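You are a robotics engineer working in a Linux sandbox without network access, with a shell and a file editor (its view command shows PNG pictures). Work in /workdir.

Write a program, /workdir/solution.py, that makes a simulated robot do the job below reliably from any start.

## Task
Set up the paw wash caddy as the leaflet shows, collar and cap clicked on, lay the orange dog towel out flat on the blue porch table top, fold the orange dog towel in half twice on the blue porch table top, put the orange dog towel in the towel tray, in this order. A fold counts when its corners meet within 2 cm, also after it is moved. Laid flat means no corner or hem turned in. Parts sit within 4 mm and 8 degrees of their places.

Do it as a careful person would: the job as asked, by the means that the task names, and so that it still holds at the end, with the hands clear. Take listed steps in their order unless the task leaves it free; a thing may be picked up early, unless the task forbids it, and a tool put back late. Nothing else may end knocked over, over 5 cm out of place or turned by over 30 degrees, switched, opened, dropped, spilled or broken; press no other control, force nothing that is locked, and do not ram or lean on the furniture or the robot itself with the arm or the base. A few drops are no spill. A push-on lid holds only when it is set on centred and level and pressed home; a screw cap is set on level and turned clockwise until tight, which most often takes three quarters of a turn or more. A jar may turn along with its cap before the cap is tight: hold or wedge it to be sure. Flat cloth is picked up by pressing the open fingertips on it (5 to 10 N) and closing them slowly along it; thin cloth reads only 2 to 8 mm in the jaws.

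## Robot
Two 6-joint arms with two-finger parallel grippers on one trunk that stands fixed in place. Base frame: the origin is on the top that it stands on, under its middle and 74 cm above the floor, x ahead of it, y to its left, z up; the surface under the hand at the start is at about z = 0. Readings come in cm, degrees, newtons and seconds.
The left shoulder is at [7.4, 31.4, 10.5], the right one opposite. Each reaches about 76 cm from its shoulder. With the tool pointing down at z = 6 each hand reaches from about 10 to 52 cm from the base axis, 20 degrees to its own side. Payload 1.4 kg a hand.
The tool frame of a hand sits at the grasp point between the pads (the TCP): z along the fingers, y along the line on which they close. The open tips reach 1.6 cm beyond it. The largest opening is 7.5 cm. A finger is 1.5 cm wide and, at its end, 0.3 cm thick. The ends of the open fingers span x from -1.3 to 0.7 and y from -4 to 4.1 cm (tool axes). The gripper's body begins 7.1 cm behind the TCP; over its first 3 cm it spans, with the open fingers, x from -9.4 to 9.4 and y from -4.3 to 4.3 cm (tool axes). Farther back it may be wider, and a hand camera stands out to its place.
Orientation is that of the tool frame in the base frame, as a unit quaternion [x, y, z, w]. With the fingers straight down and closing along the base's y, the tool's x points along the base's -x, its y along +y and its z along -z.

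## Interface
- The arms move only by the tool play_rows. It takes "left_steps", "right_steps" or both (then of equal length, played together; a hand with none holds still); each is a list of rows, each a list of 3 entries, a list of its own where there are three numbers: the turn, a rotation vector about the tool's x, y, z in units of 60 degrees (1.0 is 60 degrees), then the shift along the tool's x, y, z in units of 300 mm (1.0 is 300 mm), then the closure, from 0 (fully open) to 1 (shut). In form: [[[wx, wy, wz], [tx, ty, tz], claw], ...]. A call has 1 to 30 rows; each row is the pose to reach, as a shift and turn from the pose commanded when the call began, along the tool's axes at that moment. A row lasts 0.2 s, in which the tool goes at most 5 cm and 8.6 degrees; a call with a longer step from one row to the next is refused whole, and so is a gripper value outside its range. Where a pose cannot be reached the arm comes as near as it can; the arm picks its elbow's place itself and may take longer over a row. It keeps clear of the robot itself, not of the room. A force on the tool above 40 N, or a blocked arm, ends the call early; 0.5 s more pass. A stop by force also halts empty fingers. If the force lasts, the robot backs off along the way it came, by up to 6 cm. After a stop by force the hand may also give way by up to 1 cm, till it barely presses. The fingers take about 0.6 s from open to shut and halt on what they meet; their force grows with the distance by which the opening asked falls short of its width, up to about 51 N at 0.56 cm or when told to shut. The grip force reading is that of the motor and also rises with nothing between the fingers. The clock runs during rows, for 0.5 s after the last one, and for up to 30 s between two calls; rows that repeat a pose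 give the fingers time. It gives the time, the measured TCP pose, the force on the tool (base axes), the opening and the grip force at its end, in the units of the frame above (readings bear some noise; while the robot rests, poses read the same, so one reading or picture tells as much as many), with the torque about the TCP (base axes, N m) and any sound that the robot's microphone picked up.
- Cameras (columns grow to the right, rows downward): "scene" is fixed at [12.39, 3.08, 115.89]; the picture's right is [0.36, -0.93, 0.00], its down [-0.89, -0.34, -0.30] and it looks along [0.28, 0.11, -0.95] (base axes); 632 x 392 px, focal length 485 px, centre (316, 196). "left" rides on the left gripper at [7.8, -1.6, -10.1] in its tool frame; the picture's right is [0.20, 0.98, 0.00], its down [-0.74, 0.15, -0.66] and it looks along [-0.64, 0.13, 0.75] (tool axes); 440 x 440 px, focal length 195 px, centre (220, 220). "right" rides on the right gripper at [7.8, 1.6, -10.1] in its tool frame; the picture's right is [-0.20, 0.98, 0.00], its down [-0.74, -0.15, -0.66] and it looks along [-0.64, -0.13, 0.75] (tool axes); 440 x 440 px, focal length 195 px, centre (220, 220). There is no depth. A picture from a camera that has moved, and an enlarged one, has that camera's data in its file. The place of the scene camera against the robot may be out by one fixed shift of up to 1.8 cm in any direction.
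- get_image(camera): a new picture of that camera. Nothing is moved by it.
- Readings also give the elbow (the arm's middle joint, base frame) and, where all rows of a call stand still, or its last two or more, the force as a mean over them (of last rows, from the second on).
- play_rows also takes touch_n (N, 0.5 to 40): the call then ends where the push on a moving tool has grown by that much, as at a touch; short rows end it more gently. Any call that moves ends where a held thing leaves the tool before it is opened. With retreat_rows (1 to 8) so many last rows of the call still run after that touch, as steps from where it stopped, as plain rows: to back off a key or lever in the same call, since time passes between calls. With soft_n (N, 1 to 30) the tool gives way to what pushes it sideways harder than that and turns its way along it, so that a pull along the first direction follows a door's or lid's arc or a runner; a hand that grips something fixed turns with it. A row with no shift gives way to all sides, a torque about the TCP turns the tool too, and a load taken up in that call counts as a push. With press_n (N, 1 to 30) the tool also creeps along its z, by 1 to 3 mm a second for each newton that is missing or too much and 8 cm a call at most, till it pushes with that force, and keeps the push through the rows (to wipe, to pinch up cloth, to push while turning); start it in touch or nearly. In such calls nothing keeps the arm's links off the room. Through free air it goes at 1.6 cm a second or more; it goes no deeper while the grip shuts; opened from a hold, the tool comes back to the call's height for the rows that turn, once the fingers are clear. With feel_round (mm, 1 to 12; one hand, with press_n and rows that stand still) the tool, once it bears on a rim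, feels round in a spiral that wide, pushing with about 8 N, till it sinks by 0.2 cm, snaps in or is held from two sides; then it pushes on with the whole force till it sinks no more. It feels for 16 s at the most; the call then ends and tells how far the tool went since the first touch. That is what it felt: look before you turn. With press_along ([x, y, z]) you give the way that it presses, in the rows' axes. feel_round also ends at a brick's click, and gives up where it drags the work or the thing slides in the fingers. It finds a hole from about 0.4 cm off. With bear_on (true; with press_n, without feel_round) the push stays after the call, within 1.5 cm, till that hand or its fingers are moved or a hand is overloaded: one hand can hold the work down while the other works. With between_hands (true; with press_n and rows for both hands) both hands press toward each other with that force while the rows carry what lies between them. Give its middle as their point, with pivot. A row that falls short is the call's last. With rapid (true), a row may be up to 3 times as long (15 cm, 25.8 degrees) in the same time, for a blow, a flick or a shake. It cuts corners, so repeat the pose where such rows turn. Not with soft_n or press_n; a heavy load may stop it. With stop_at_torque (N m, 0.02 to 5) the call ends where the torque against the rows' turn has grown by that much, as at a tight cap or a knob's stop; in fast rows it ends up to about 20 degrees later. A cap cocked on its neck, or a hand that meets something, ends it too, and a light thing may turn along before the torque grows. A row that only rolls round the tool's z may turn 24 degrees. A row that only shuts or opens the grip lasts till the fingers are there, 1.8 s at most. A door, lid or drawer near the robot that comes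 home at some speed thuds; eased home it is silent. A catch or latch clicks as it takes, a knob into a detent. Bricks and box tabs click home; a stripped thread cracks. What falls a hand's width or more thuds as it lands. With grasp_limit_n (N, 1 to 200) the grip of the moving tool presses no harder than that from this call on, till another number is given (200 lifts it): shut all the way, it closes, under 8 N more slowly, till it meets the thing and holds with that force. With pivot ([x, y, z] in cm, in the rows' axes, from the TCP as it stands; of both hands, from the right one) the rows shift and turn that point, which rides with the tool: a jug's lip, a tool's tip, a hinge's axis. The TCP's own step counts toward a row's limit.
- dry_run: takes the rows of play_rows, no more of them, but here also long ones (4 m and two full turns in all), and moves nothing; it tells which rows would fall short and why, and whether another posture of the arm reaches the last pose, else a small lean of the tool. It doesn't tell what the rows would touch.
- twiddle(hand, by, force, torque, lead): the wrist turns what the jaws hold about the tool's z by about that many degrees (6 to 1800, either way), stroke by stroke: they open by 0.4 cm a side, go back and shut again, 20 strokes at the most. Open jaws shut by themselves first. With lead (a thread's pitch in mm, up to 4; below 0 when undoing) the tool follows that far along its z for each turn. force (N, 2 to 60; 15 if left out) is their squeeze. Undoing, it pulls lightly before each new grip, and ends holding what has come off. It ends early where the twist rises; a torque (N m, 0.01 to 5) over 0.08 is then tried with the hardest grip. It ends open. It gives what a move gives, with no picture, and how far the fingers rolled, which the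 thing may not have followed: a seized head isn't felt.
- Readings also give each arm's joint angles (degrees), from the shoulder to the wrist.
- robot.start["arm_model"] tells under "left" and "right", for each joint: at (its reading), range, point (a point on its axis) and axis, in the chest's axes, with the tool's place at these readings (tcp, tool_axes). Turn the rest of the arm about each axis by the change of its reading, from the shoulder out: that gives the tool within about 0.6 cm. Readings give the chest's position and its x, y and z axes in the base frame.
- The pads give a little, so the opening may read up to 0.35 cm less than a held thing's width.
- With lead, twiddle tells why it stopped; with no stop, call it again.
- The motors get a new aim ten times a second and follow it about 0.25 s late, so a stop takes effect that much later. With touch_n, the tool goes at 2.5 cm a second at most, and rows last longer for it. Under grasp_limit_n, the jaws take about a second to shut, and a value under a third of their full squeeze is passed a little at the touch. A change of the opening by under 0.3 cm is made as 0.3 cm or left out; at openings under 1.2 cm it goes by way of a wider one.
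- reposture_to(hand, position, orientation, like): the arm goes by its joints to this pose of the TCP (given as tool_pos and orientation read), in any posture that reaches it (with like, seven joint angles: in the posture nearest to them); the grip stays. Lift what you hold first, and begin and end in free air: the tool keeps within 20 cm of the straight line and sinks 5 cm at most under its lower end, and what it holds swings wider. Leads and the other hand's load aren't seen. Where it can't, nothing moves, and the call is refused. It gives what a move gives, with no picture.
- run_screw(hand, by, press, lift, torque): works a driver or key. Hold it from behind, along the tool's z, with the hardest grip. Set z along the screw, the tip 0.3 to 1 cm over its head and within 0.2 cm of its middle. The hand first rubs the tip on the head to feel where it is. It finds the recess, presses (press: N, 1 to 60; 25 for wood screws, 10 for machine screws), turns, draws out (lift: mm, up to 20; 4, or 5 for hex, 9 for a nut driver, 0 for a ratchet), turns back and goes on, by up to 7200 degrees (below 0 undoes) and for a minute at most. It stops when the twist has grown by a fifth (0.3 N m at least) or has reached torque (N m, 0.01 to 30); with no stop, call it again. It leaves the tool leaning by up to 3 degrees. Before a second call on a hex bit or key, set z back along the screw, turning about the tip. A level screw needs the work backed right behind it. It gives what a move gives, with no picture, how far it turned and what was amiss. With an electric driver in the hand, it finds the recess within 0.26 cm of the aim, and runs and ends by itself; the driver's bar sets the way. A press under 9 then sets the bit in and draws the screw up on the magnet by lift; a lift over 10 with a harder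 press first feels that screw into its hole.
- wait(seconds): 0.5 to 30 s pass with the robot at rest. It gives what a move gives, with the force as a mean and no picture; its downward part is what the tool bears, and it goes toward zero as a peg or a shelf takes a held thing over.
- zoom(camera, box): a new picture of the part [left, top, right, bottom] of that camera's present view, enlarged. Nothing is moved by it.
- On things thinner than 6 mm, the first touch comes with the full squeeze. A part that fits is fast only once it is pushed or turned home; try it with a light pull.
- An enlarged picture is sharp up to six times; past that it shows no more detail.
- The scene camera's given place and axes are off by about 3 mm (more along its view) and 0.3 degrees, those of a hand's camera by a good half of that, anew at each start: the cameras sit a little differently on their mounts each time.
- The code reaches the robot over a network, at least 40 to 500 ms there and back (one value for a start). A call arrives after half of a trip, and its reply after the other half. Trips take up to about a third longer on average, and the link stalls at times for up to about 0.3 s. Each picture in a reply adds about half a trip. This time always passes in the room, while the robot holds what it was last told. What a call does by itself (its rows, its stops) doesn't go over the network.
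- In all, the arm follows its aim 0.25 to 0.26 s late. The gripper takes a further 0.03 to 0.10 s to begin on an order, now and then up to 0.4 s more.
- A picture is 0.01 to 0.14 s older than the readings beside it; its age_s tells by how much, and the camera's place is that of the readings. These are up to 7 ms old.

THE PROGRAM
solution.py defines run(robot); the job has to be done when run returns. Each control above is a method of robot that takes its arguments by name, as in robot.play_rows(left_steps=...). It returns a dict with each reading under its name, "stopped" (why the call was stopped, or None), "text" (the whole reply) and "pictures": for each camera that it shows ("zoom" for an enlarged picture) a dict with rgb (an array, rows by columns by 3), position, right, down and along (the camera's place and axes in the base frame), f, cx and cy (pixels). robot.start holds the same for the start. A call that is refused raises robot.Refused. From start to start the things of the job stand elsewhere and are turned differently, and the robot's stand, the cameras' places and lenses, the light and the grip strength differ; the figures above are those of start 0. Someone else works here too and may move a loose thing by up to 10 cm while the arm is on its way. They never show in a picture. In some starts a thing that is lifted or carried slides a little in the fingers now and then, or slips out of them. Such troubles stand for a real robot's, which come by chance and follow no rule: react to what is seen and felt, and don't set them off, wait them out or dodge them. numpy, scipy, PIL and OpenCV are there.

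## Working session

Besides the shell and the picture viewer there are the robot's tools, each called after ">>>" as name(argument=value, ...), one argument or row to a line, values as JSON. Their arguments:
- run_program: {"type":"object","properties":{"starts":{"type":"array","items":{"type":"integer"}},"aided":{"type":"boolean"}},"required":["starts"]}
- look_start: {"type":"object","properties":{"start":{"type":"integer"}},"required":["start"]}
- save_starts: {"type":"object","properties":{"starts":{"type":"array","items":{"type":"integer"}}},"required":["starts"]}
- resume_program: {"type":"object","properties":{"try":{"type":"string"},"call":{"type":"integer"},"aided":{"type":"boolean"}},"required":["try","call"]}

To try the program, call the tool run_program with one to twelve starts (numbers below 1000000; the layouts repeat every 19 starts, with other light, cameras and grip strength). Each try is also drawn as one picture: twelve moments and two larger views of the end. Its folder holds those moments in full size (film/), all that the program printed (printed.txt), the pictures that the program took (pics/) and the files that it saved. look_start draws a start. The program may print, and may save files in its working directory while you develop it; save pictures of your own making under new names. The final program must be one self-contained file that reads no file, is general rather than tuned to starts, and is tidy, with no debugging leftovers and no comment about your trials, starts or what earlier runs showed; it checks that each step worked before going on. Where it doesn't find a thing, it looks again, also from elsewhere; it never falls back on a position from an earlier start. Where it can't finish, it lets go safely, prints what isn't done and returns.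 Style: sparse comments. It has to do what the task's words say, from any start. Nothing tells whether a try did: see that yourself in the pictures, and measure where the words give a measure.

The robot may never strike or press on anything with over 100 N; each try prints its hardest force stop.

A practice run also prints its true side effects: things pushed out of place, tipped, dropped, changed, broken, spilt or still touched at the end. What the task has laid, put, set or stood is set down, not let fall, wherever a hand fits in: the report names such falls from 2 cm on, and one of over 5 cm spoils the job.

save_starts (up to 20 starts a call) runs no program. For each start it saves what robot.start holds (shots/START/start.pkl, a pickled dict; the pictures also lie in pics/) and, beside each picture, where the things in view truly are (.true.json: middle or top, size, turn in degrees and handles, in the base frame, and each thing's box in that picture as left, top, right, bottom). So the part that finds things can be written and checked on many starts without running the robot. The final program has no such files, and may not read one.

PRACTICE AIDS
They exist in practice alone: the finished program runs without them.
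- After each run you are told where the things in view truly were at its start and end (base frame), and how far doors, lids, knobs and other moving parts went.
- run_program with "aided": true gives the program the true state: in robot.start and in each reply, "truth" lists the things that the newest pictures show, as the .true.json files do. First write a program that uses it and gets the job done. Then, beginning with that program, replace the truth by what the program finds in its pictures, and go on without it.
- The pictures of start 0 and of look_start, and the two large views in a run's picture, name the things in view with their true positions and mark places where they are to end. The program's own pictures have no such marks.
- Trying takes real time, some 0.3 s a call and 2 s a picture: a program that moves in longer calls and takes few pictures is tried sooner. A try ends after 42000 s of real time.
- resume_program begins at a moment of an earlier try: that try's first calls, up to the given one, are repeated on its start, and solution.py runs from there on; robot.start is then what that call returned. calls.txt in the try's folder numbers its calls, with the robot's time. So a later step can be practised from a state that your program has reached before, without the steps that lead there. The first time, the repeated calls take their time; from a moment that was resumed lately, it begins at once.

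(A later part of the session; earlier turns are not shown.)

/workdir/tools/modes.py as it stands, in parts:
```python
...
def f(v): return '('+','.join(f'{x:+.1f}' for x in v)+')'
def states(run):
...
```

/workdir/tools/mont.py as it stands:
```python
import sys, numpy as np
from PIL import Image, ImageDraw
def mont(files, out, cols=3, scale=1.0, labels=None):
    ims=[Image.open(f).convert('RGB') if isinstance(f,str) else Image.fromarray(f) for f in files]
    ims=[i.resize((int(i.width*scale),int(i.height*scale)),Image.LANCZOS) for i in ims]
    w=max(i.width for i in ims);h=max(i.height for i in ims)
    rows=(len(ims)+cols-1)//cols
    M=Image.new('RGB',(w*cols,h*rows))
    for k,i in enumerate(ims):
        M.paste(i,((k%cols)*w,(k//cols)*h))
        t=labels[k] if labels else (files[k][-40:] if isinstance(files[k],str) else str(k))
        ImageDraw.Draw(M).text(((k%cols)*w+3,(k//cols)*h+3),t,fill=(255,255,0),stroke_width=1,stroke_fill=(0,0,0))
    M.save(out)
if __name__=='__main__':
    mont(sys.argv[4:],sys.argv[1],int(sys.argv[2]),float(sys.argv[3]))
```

View /workdir/v/a.png

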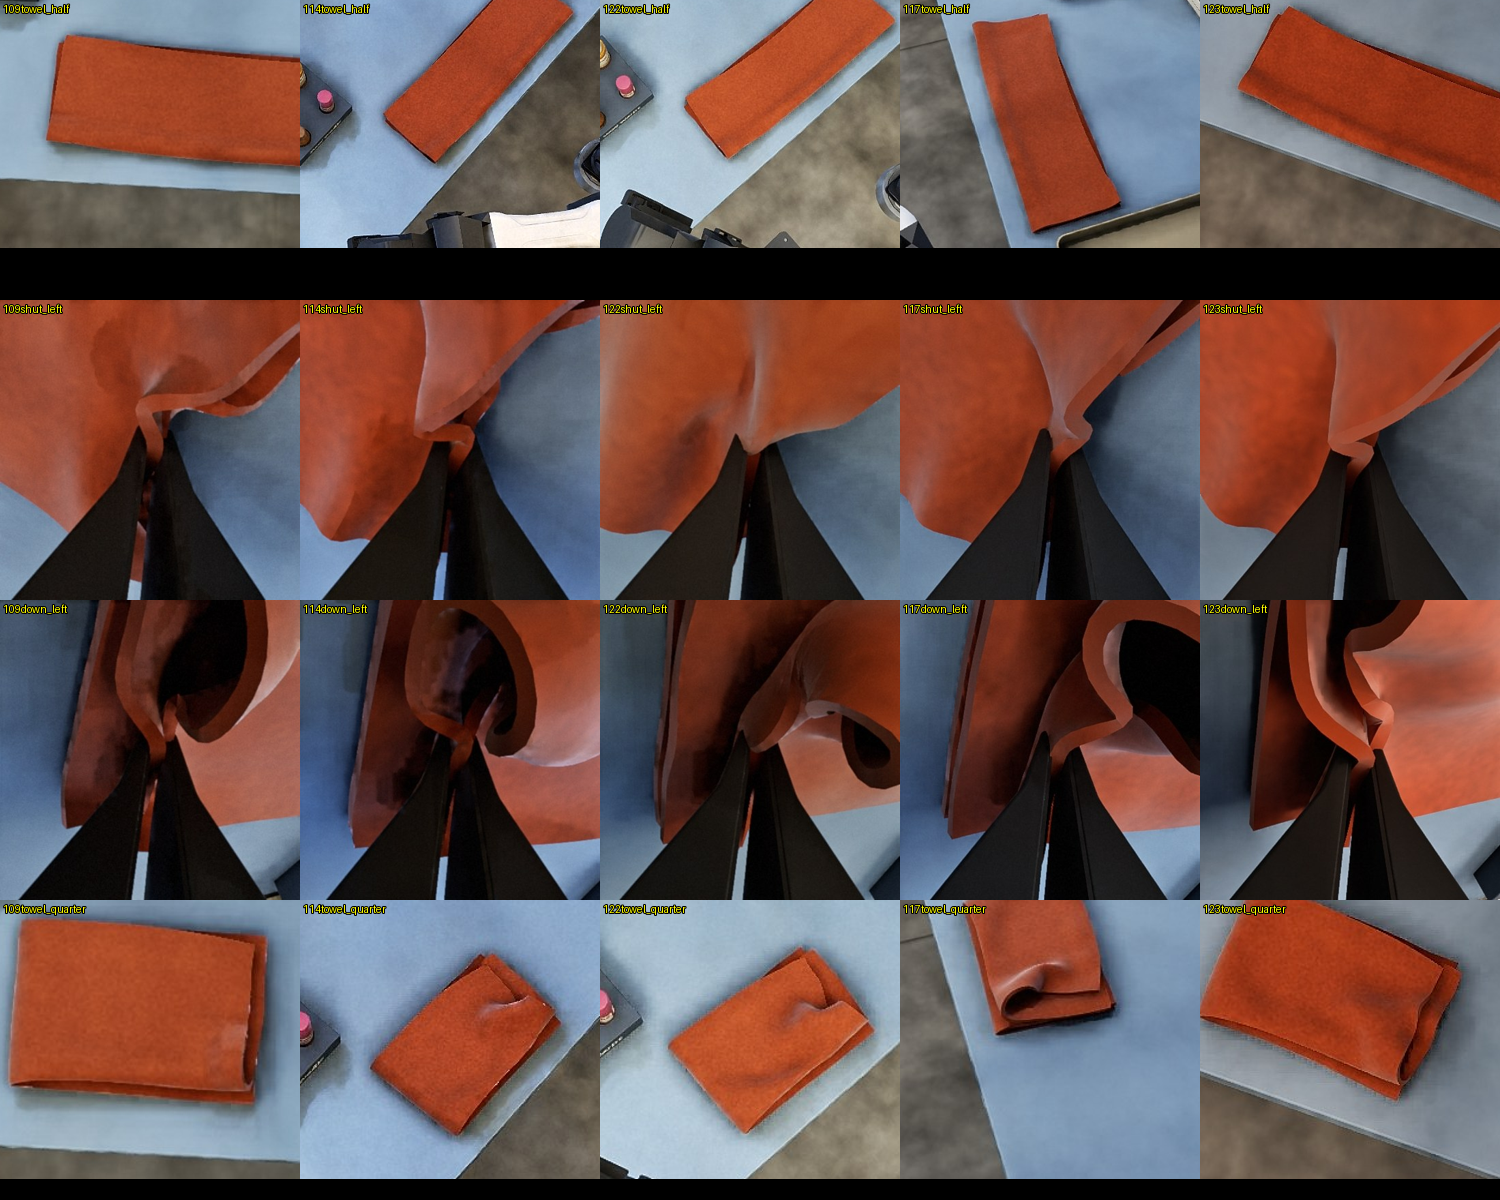

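```bash
cd /workdir && cat > tools/rel.py <<'E'
import sys,re,glob,numpy as np
sys.path.insert(0,'/workdir/tools')
from modes import *
for pat in sys.argv[1:]:
  for run in sorted(glob.glob('/workdir/runs/'+pat+'*')):
    seq=states(run); log=open(run+'/log.txt').read()
    tilts=[(int(a),b) for a,b in re.findall(r'\[(\d+) [^]]*\] release tilt (.*)',log)]
    aeff=[(int(a),float(b),float(c)) for a,b,c in re.findall(r'\[(\d+) [^]]*\] a (\S+) a_eff (\S+)',log)]
    for k,(n,call,c,top) in enumerate(seq):
        if n=='quarter' and k>1 and seq[k-1][0]=='down':
            h=[s for s in seq[:k] if s[0]=='half'][-1][2]; d=seq[k-1][2]
            t=[b for a,b in tilts if a<call]; e=[x for x in aeff if x[0]<call]
            print(run[-12:-9],run[-3:],'tilt',t[-1][:4] if t else '?','a',f(e[-1][1:]) if e else '','C',f(c[2,:2]),'H',f(h[0]-h[1]),'down',f(d[0]-d[1]),'dA',f((c[0]-d[0])[:2]),'dB',f((c[1]-d[1])[:2]),'Q',f((c[0]-c[1])[:2]),'top',top)
E
python3 tools/rel.py 095 098 099 100 106 133 134
```

```text
095 109 tilt 21.4 a (+2.6,+3.0) C (+39.2,+1.2) H (+0.7,-1.5,+1.6) down (+2.2,-1.2,-2.9) dA (+0.1,+0.1) dB (+1.3,-1.0) Q (+1.0,-0.1) top 5.0
098 109 tilt 23.5 a (+2.7,+1.5) C (+39.8,+2.4) H (+0.8,-1.0,+0.7) down (+2.8,-2.5,+0.3) dA (+0.4,-1.2) dB (+2.4,-2.5) Q (+0.8,-1.2) top 4.1
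099 109 tilt 17.6 a (+2.8,+1.1) C (+38.7,+0.4) H (+0.4,-1.4,+0.7) down (+1.9,-1.1,-1.5) dA (+0.4,-0.7) dB (+1.6,-0.9) Q (+0.7,-0.9) top 4.4
100 109 tilt 22.1 a (+2.6,+1.7) C (+39.0,+1.9) H (+0.7,-0.8,+0.7) down (+1.3,-0.7,-0.1) dA (+0.9,-1.2) dB (+1.4,-0.9) Q (+0.8,-1.0) top 4.3
106 109 tilt 20.3 a (+2.8,+1.4) C (+39.5,+0.5) H (+0.2,-1.0,+0.5) down (+1.1,-1.2,-1.1) dA (+0.7,-1.3) dB (+1.7,-1.6) Q (+0.1,-0.9) top 4.3
133 109 tilt 21.3 a (+2.7,+1.3) C (+38.3,+0.9) H (+1.0,-1.0,+0.5) down (+1.7,-0.8,-0.1) dA (+0.8,-1.2) dB (+1.6,-1.1) Q (+0.9,-0.9) top 4.1
134 112 tilt 20.1 a (+2.9,+2.7) C (+41.2,+2.1) H (+0.3,-1.4,+0.5) down (+2.0,-1.9,+0.1) dA (+0.2,-1.4) dB (+0.7,-3.0) Q (+1.5,-0.3) top 3.7
134 113 tilt 23.8 a (+2.9,+4.5) C (+39.6,+2.5) H (+1.1,-2.0,+1.6) down (-0.8,-1.8,+2.1) dA (+1.7,-2.8) dB (+0.0,-4.4) Q (+0.9,-0.2) top 3.9
134 113 tilt 23.3 a (+2.9,+1.1) C (+38.4,+0.7) H (+1.1,-1.9,+1.4) down (+1.6,-1.6,-1.3) dA (+0.4,+0.0) dB (+0.7,-1.0) Q (+1.3,-0.6) top 3.4
134 114 tilt 21.5 a (+3.0,+2.3) C (+37.0,+1.6) H (+1.2,-0.9,+0.7) down (+1.4,-1.0,+0.2) dA (+0.2,-2.3) dB (+1.2,-1.4) Q (+0.4,-1.9) top 5.4
134 117 tilt 23.4 a (+3.1,+3.3) C (+35.9,+1.5) H (+1.6,-1.2,+0.7) down (+1.6,-1.2,+0.7) dA (+0.2,-2.1) dB (+1.1,-1.5) Q (+0.7,-1.8) top 4.8
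134 117 tilt 21.9 a (+3.0,+2.7) C (+37.0,+1.1) H (+1.4,-1.1,+0.5) down (+1.3,-0.9,+0.8) dA (+0.2,-2.5) dB (+0.8,-1.2) Q (+0.7,-2.2) top 4.9
134 118 tilt 24.2 a (+2.8,+2.9) C (+37.7,+1.4) H (+1.3,-0.9,+0.7) down (+1.3,-0.7,+0.4) dA (+0.0,-2.4) dB (+1.2,-1.2) Q (+0.1,-1.9) top 4.3
134 118 tilt 19.4 a (+2.6,+1.4) C (+38.8,+0.5) H (+0.3,-0.7,+1.5) down (+1.6,-1.9,-1.1) dA (+1.0,-1.8) dB (+2.2,-2.3) Q (+0.4,-1.4) top 3.2
134 118 tilt 20.7 a (+2.5,+1.9) C (+36.7,+0.7) H (+0.3,-0.3,+0.6) down (+1.3,-1.5,-1.1) dA (+0.0,-1.9) dB (+1.6,-1.6) Q (-0.3,-1.8) top 4.2
134 119 tilt 19.3 a (+3.0,+2.5) C (+35.2,+0.5) H (+1.1,-1.0,+1.7) down (+3.2,-3.7,+0.9) dA (+0.4,-0.9) dB (+2.2,-4.2) Q (+1.4,-0.4) top 4.4
134 120 tilt 19.3 a (+2.8,+2.8) C (+40.4,+1.5) H (+0.7,-1.5,+1.5) down (+2.1,-1.9,+0.5) dA (+1.3,-1.4) dB (+1.6,-2.6) Q (+1.8,-0.7) top 4.7
134 121 tilt 15.8 a (+2.9,+3.0) C (+38.6,+1.0) H (+1.7,-1.1,+1.1) down (+3.2,-1.6,-0.6) dA (+0.6,-0.6) dB (+1.9,-1.4) Q (+1.9,-0.8) top 4.8
134 122 tilt 26.3 a (+2.9,+2.7) C (+36.6,+1.2) H (+1.1,-1.2,+0.5) down (+1.0,-1.0,+0.4) dA (+0.0,-1.7) dB (+0.9,-1.0) Q (+0.1,-1.7) top 5.4
134 123 tilt 18.8 a (+2.9,+2.5) C (+37.8,+0.9) H (+1.3,-0.6,-0.4) down (+3.6,-1.2,+0.6) dA (+0.6,-3.2) dB (+2.5,-3.3) Q (+1.7,-1.1) top 5.3
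134 123 tilt 24.1 a (+3.0,+3.1) C (+38.9,+2.3) H (+1.4,-1.2,+1.3) down (+1.2,-1.5,+0.9) dA (+0.5,-1.7) dB (+0.3,-2.1) Q (+1.4,-1.1) top 3.4
134 123 tilt 25.5 a (+2.9,+2.9) C (+37.1,+1.4) H (+1.4,-1.1,+0.5) down (+1.5,-0.9,+0.3) dA (+0.1,-2.0) dB (+1.2,-1.2) Q (+0.4,-1.7) top 4.4
```

```bash
cd /workdir; ls runs | grep -E '^04[5-9]|^05[0-1]' | tr '\n' ' '; for r in $(ls runs | grep -E '^047'); do echo "== $r"; grep -E "wedge|A-B|grip |opening|FAILED|Error" runs/$r/log.txt | sed -E 's/^\[([0-9]+) [^]]*\] */\1 /' | cut -c1-120 | tail -12; done 2>/dev/null | head -60; grep -n -A32 "def wedge" runs/047_start46/solution.py | head -60
```

```text
045_start46 046_start46 047_start46 048_start46 049_start46 049_start47 049_start48 050_start46 051_start46 == 047_start46
363 grip 0.29 0.34
384 A-B [-0.5  1. ] D-C [-0.1  0.2]
393 wedge [ 0.42 -2.95  1.18] 0.27
411 A-B [ 7.3 16.3] D-C [-0.3 -0.3] B-C [-1.9  0.5] A-D [ 5.7 17.1] max 18.02
2505:def wedge(w,arm,c,inward,R,bite,span,name):
2506-    w.travel(arm,arm.ik(w.leaning(arm,c-2*inward+9*UP,R)),1-span/OPEN)
2507-    w.carry({arm:[low_pose(c-2*inward+1.5*UP,R,span)]},2)
2508-    w.press_on({arm:low_pose(c-2*inward,R,span)},3)
2509-    dbg('down',low_tip(w,arm)-c,arm.force); w.snap(name+'0',[arm])
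2510-    push=arm.strain(arm.q,w.tip(arm),-3*UP)
2511-    z=low_tip(w,arm)[2]
2512-    path=w.line(arm,[low_pose(c+bite*inward+z*UP,R,span)],0.6)
2513-    w.play({arm:[q+push for q in w.lead(arm,path)]})
2514-    dbg('under',low_tip(w,arm)-c,arm.force); w.snap(name+'1',[arm]); dbg_state(w,'under',False)
2515-    p=low_tip(w,arm); widths=np.linspace(span,0,5)[1:]
2516-    q=[arm.ik(low_pose(p,R,max(x,0.6)),arm.q,0) for x in [span,*widths]]
2517-    w.play({arm:[arm.aim-0.7*push+q[k]-q[0] for k in(1,2,3,4,4,4,4)]},{arm:1-widths/OPEN})
2518-    w.play({arm:[arm.q+t*(arm.aim-arm.q) for t in(.5,0,0)]},{arm:1})
2519-    dbg('wedge',w.tip(arm)-c,arm.opening); w.snap(name+'2',[arm]); dbg_state(w,'shut',False)
2520-def run(robot):
2521-    w=dbg_auto(robot,Folder); arm=w.left
2522-    w.home=w.home-2*ALONG
2523-    s=w.see_towel(); w.fold_across(s.corners())
2524-    s=w.see_towel(2); dbg_state(w,'half'); dbg_keep(w,'half'); s.is_folded(LONG,SHORT/2)
2525-    C=s.corners(); u,v=w.axes(C)
2526-    c=C[1]-4.5*u
2527-    opts=w.stances(arm,c,v,ALPHA,0); R=opts[0][1]; dbg('stance',round(opts[0][0],2),R[:,2],R[:,0])
2528-    wedge(w,arm,c,-v,R,2.5,3.2,'wedge')
2529-    a=(C[1]-w.tip(arm))@v; b=(w.tip(arm)-C[0])@u; turns={arm:R}
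2530-    start, slide = w.tip(arm) * [1, 1, 0], max(2.5, -4 - C[2, 1])
2531-    t=unit(v-0.25*u)
2532-    w.lead_through({arm: [start + 1.5 * t + 2.5 * UP, start + slide * t + 4 * UP]}, turns, 2.0)
2533-    end = w.sight_end(None, C[3] + slide * v + 1 * u, u, v, 7); dbg_state(w,'drag')
2534-    dbg('a',a,'b',b,'a_eff',LONG-np.linalg.norm(w.tip(arm)-end-b*u))
2535-    v = unit((w.tip(arm) - end - b * u) * [1, 1, 0]); u = np.cross(v, UP)
2536-    def route(steps,tilts):
2537-        return {arm:[w.leaning(arm,end + (a - 0.5 + d) * v + (b - 0.3) * u + h * UP,about(u,k)@R) for (d,h),k in zip(steps,tilts)]}
```

```bash
cd /workdir && sed -n '2490,2504p' runs/047_start46/solution.py; grep -E "down|under|wedge|stance" runs/047_start46/log.txt | cut -c1-170; python3 tools/mont.py v/a.png 3 0.8 runs/047_start46/d*wedge*.jpg; ls runs/047_start46/d*wedge*
```

```text
    except Failed as why:
        print('Stopped:', why)
        dbg('STOPPED', why)  #DBG
    if worker.done != STEPS:
        print('Not done:', ', '.join(step for step in STEPS if step not in worker.done))


STAGGER=0.7
ALPHA=50
def low_pose(p,R,opening):
    jaw=-R[:,1]*np.sign(R[2,1])
    return tip_pose(p-(0.3+opening/2)*jaw,R)
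def low_tip(w,arm):
    R=arm.pose()[:3,:3]; jaw=-R[:,1]*np.sign(R[2,1])
    return w.tip(arm)+(0.3+arm.opening/2)*jaw
[377 t=509 r=49] TOWEL down [[35.6, 20.2, 0.3], [34.3, 18.8, 2.3], [36.9, -21.5, 0.7], [37.6, -21.3, 0.3]] top 3.3
[384 t=522 r=62] stance 1.48 [ 0.04 -0.77 -0.64] [-1.   -0.05  0.  ]
[388 t=529 r=66] down [-0.09  2.15 -0.08] [0.2 2.3 5.5]
[390 t=531 r=70] under [ 0.6  -1.32 -0.03] [1.5 4.3 3.8]
[391 t=531 r=70] TOWEL under [[35.8, 18.8, 0.3], [36.2, 18.5, 1.7], [37.9, -21.3, 1.4], [37.8, -21.1, 0.4]] top 2.4
[393 t=535 r=79] wedge [ 0.42 -2.95  1.18] 0.27
[404 t=547 r=108] TOWEL down [[42.7, 10.2, 0.3], [35.6, -5.0, 3.1], [37.4, -6.6, 1.5], [37.1, -6.9, 0.6]] top 3.7
runs/047_start46/d0389_wedge0_left.jpg
runs/047_start46/d0391_wedge1_left.jpg
runs/047_start46/d0394_wedge2_left.jpg
```

View /workdir/v/a.png

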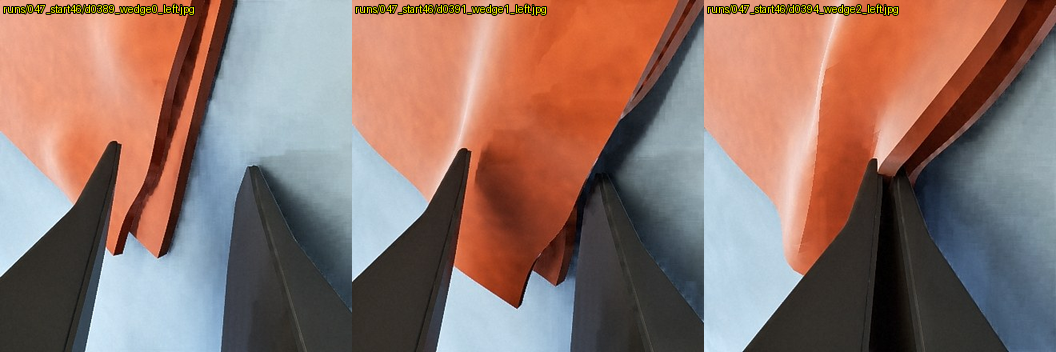

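```bash
cd /workdir && for r in $(ls runs | grep -E '^0(7[3-9]|8[0-9]|9[0-9])_'); do l=$(python3 tools/modes.py $r | head -1 | cut -c1-112); [ -n "$l" ] && echo "$l  $(grep -h PARAMS runs/$r/log.txt | sed 's/.*PARAMS//' | tr -d "' " | cut -c1-70)"; done 2>/dev/null | grep " H "
```

```text
073_109  466 H AB(+4.5,-1.5,-0.3) DC(-0.3,-1.0,+1.5) | Q AB(+3.4,-1.6) DC(+0.1,-1.2) BC(-2.9,-0.2) 3.76 | T AB(+  {peek:1}
074_109  466 H AB(+3.8,-1.4,+0.2) DC(+2.2,+0.4,+0.0) | Q AB(+3.1,-2.4) DC(+2.3,+0.5) BC(-3.1,+0.1) 5.41  {peek:1}
077_109  469 H AB(+2.2,-1.3,+0.8) DC(-0.5,-0.2,+1.5)  {upto:half}
078_109  468 H AB(+1.2,-1.3,+0.6) DC(-1.9,+0.0,+1.7)  {upto:half,scoop1:(3.1,4.3,8,8,6,0.2)}
092_109  471 H AB(+0.0,-0.8,+0.5) DC(-1.3,+0.4,+1.1)  {upto:half}
093_109  469 H AB(+0.4,-0.8,+0.7) DC(-1.4,-0.2,+1.5)  {upto:half,STUB:1.3}
094_109  469 H AB(+0.6,-0.5,+0.9) DC(-1.1,-0.1,+1.4)  {upto:half,scoop1:(2.7,3.9,8,10,0.2)}
095_109  468 H AB(+0.7,-1.5,+1.6) DC(-0.7,-0.6,+1.3) | Q AB(+1.0,-0.1) DC(-0.6,-0.6) BC(-1.3,+0.6) 1.43 | T AB(+  {peek:1}
098_109  469 H AB(+0.8,-1.0,+0.7) DC(-0.1,-0.2,+1.3) | Q AB(+0.8,-1.2) DC(-0.1,-0.2) BC(+0.1,+1.6) 1.81 | T AB(-  {scoop2:(3.0,4.2,8,10,0.33),stroke2:[(0.75,1),(0.3,1),(-0.05,-5),(-0.4
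099_109  468 H AB(+0.4,-1.4,+0.7) DC(-0.3,-0.3,+1.3) | Q AB(+0.7,-0.9) DC(-0.1,-0.3) BC(+0.8,+1.6) 2.10 | T AB(+  {x:1}
```

```bash
cd /workdir && grep -nE "reply|FAILED|stopped" runs/134_start118/log.txt | grep -iE "force|N\b" | cut -c1-260 | head; echo; cat runs/134_start115/log.txt | cut -c1-200 | head -20; echo; grep -nE "travel|FAILED|held|scan" runs/134_start116/log.txt | sed -n '26,40p' | cut -c1-170; for s in 112 113 114 117 118 119 120 121 122 123; do echo -n "$s: lifts $(grep -c 'pressed' runs/134_start$s/log.txt) miss $(grep -c 'FAILED the fingers' runs/134_start$s/log.txt) slip $(grep -c 'FAILED the towel slipped' runs/134_start$s/log.txt) flats $(grep -c 'TOWEL flat' runs/134_start$s/log.txt); "; done
```

```text
602:[696 t=1187 r=2174] FAILED the towel does not lie folded in the tray
621:[708 t=1222 r=2224]    reply play_rows stopped in row 4 (right hand): the force on the tool passed its limit at 111 N (the readings are from after the stop); the commanded pose is now the measured one {'stopped in row 4 (right hand)': 'the force on the too
1012:[1148 t=2244 r=4467] FAILED the towel does not lie folded in the tray

[2 t=2 r=2] travel left [16.93 43.02 22.  ] height None room 1.9 0.1
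[3 t=5 r=3] travel right [  1.83 -53.64  22.  ] height None room 5.2 2.0
[5 t=10 r=8] find caddy [ 28.   24.5 -60. ] 0.53
[6 t=10 r=10] sight caddy None [-0.48  0.96 -1.23] [2.49 2.14 2.82] 0.28
[6 t=10 r=10] travel left [ 2.18 51.67 22.  ] height None room 9.8 2.0
[8 t=15 r=13] find caddy [  36.5   35.5 -125. ] 0.54
[9 t=15 r=14] sight caddy None [3.99 0.28 1.49] [-1.83 -1.53  2.15] 0.26
[9 t=15 r=14] travel left [17.   49.05 22.  ] height None room 9.9 2.0
[11 t=19 r=17] find caddy [76.  24.5 55. ] 0.54
[12 t=19 r=18] sight caddy None [-0.14  0.2   0.  ] [ 0.  0. -3.] 0.0
[12 t=19 r=18] travel left [26.67 37.52 22.  ] height None room 9.9 2.0
[13 t=23 r=20] STOPPED Traceback (most recent call last):
  File "solution.py", line 2700, in run
    worker.ready_left()
    ~~~~~~~~~~~~~~~~~^^
  File "solution.py", line 1488, in ready_left
    self.find_mark('caddy', self.left, (45, 20))
    ~~~~~~~~~~~~~~^^^^^^^^^^^^^^^^^^^^^^^^^^^^^^
  File "solution.py", line 1434, in find_mark
    raise Failed(f'the {name} was not found')

40:[45 t=82 r=69] scan balm [37.47 16.57  0.  ] 0.83
41:[45 t=82 r=69] scan cap [40.65 58.87  0.  ] 0.89
43:[45 t=82 r=71] travel left [25.78 12.52 10.6 ] height None room 1.3 1.1
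51:[59 t=110 r=93] held washer [ 0.02  0.01 -0.01] [-0.02 -0.02] [0.82 0.82 0.55] true [ 0.3  -0.39  0.13]
52:[59 t=110 r=93] travel left [53.82 32.99 11.05] height 12 room 1.0 0.9
53:[60 t=114 r=96]    reply play_rows stopped in row 6 (left hand): the held thing left the tool; the commanded pose is now the measured one {'heard': 'thud', 'stopped in
54:[60 t=114 r=96] FAILED washer the left hand was stopped on its way: stopped in row 6 (left hand): the held thing left the tool; the commanded pose is now the measured 
55:[64 t=120 r=101] travel left [10.4  46.41 22.  ] height None room 7.2 2.0
57:[66 t=125 r=105] travel left [24.84 16.8  19.  ] height None room 6.9 2.0
58:[68 t=131 r=109] travel left [27.   29.99 19.  ] height None room 6.9 2.0
59:[70 t=134 r=111] travel left [23.62 44.77 19.  ] height None room 6.9 2.0
60:[72 t=138 r=114] travel left [36.81 44.36 19.  ] height None room 6.9 2.0
61:[74 t=140 r=116] travel left [37.95 18.36 19.  ] height None room 6.9 2.0
62:[76 t=144 r=119] travel left [10.4  46.41 22.  ] height None room 8.2 2.0
63:[79 t=150 r=123] scan washer [40.4 33.6  0. ] 0.0
112: lifts 7 miss 0 slip 0 flats 1; 113: lifts 10 miss 2 slip 0 flats 3; 114: lifts 12 miss 2 slip 0 flats 1; 117: lifts 21 miss 6 slip 1 flats 2; 118: lifts 43 miss 10 slip 0 flats 6; 119: lifts 4 miss 3 slip 0 flats 1; 120: lifts 22 miss 3 slip 2 flats 1; 121: lifts 16 miss 2 slip 0 flats 1; 122: lifts 21 miss 4 slip 2 flats 1; 123: lifts 31 miss 3 slip 0 flats 3; 
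```

```bash
cd /workdir; wc -l src/*.py; ls tools; ls runs | tail -20
```

```text
   142 src/a_geom.py
   264 src/b_arm.py
    59 src/c_edges.py
   167 src/d_caddy.py
   166 src/dbg.py
   132 src/e_parts.py
   162 src/f_find.py
   148 src/g_towel.py
   255 src/m_job.py
   511 src/n_fit.py
   222 src/p_cloth.py
   170 src/q_spread.py
   258 src/r_fold.py
    29 src/s_run.py
  2685 total
build.py
ck.py
ed.py
f.sh
fit.py
folds.py
g.sh
kin.py
l.sh
lab.sh
log.sh
modes.py
mont.py
q.sh
r.sh
rel.py
s.sh
sc.py
show.sh
smoke.py
sol.py
stows.py
vis.py
126_start109
127_start109
128_start109
129_start109
130_start109
131_start109
132_start109
133_start109
134_start112
134_start113
134_start114
134_start115
134_start116
134_start117
134_start118
134_start119
134_start120
134_start121
134_start122
134_start123
```

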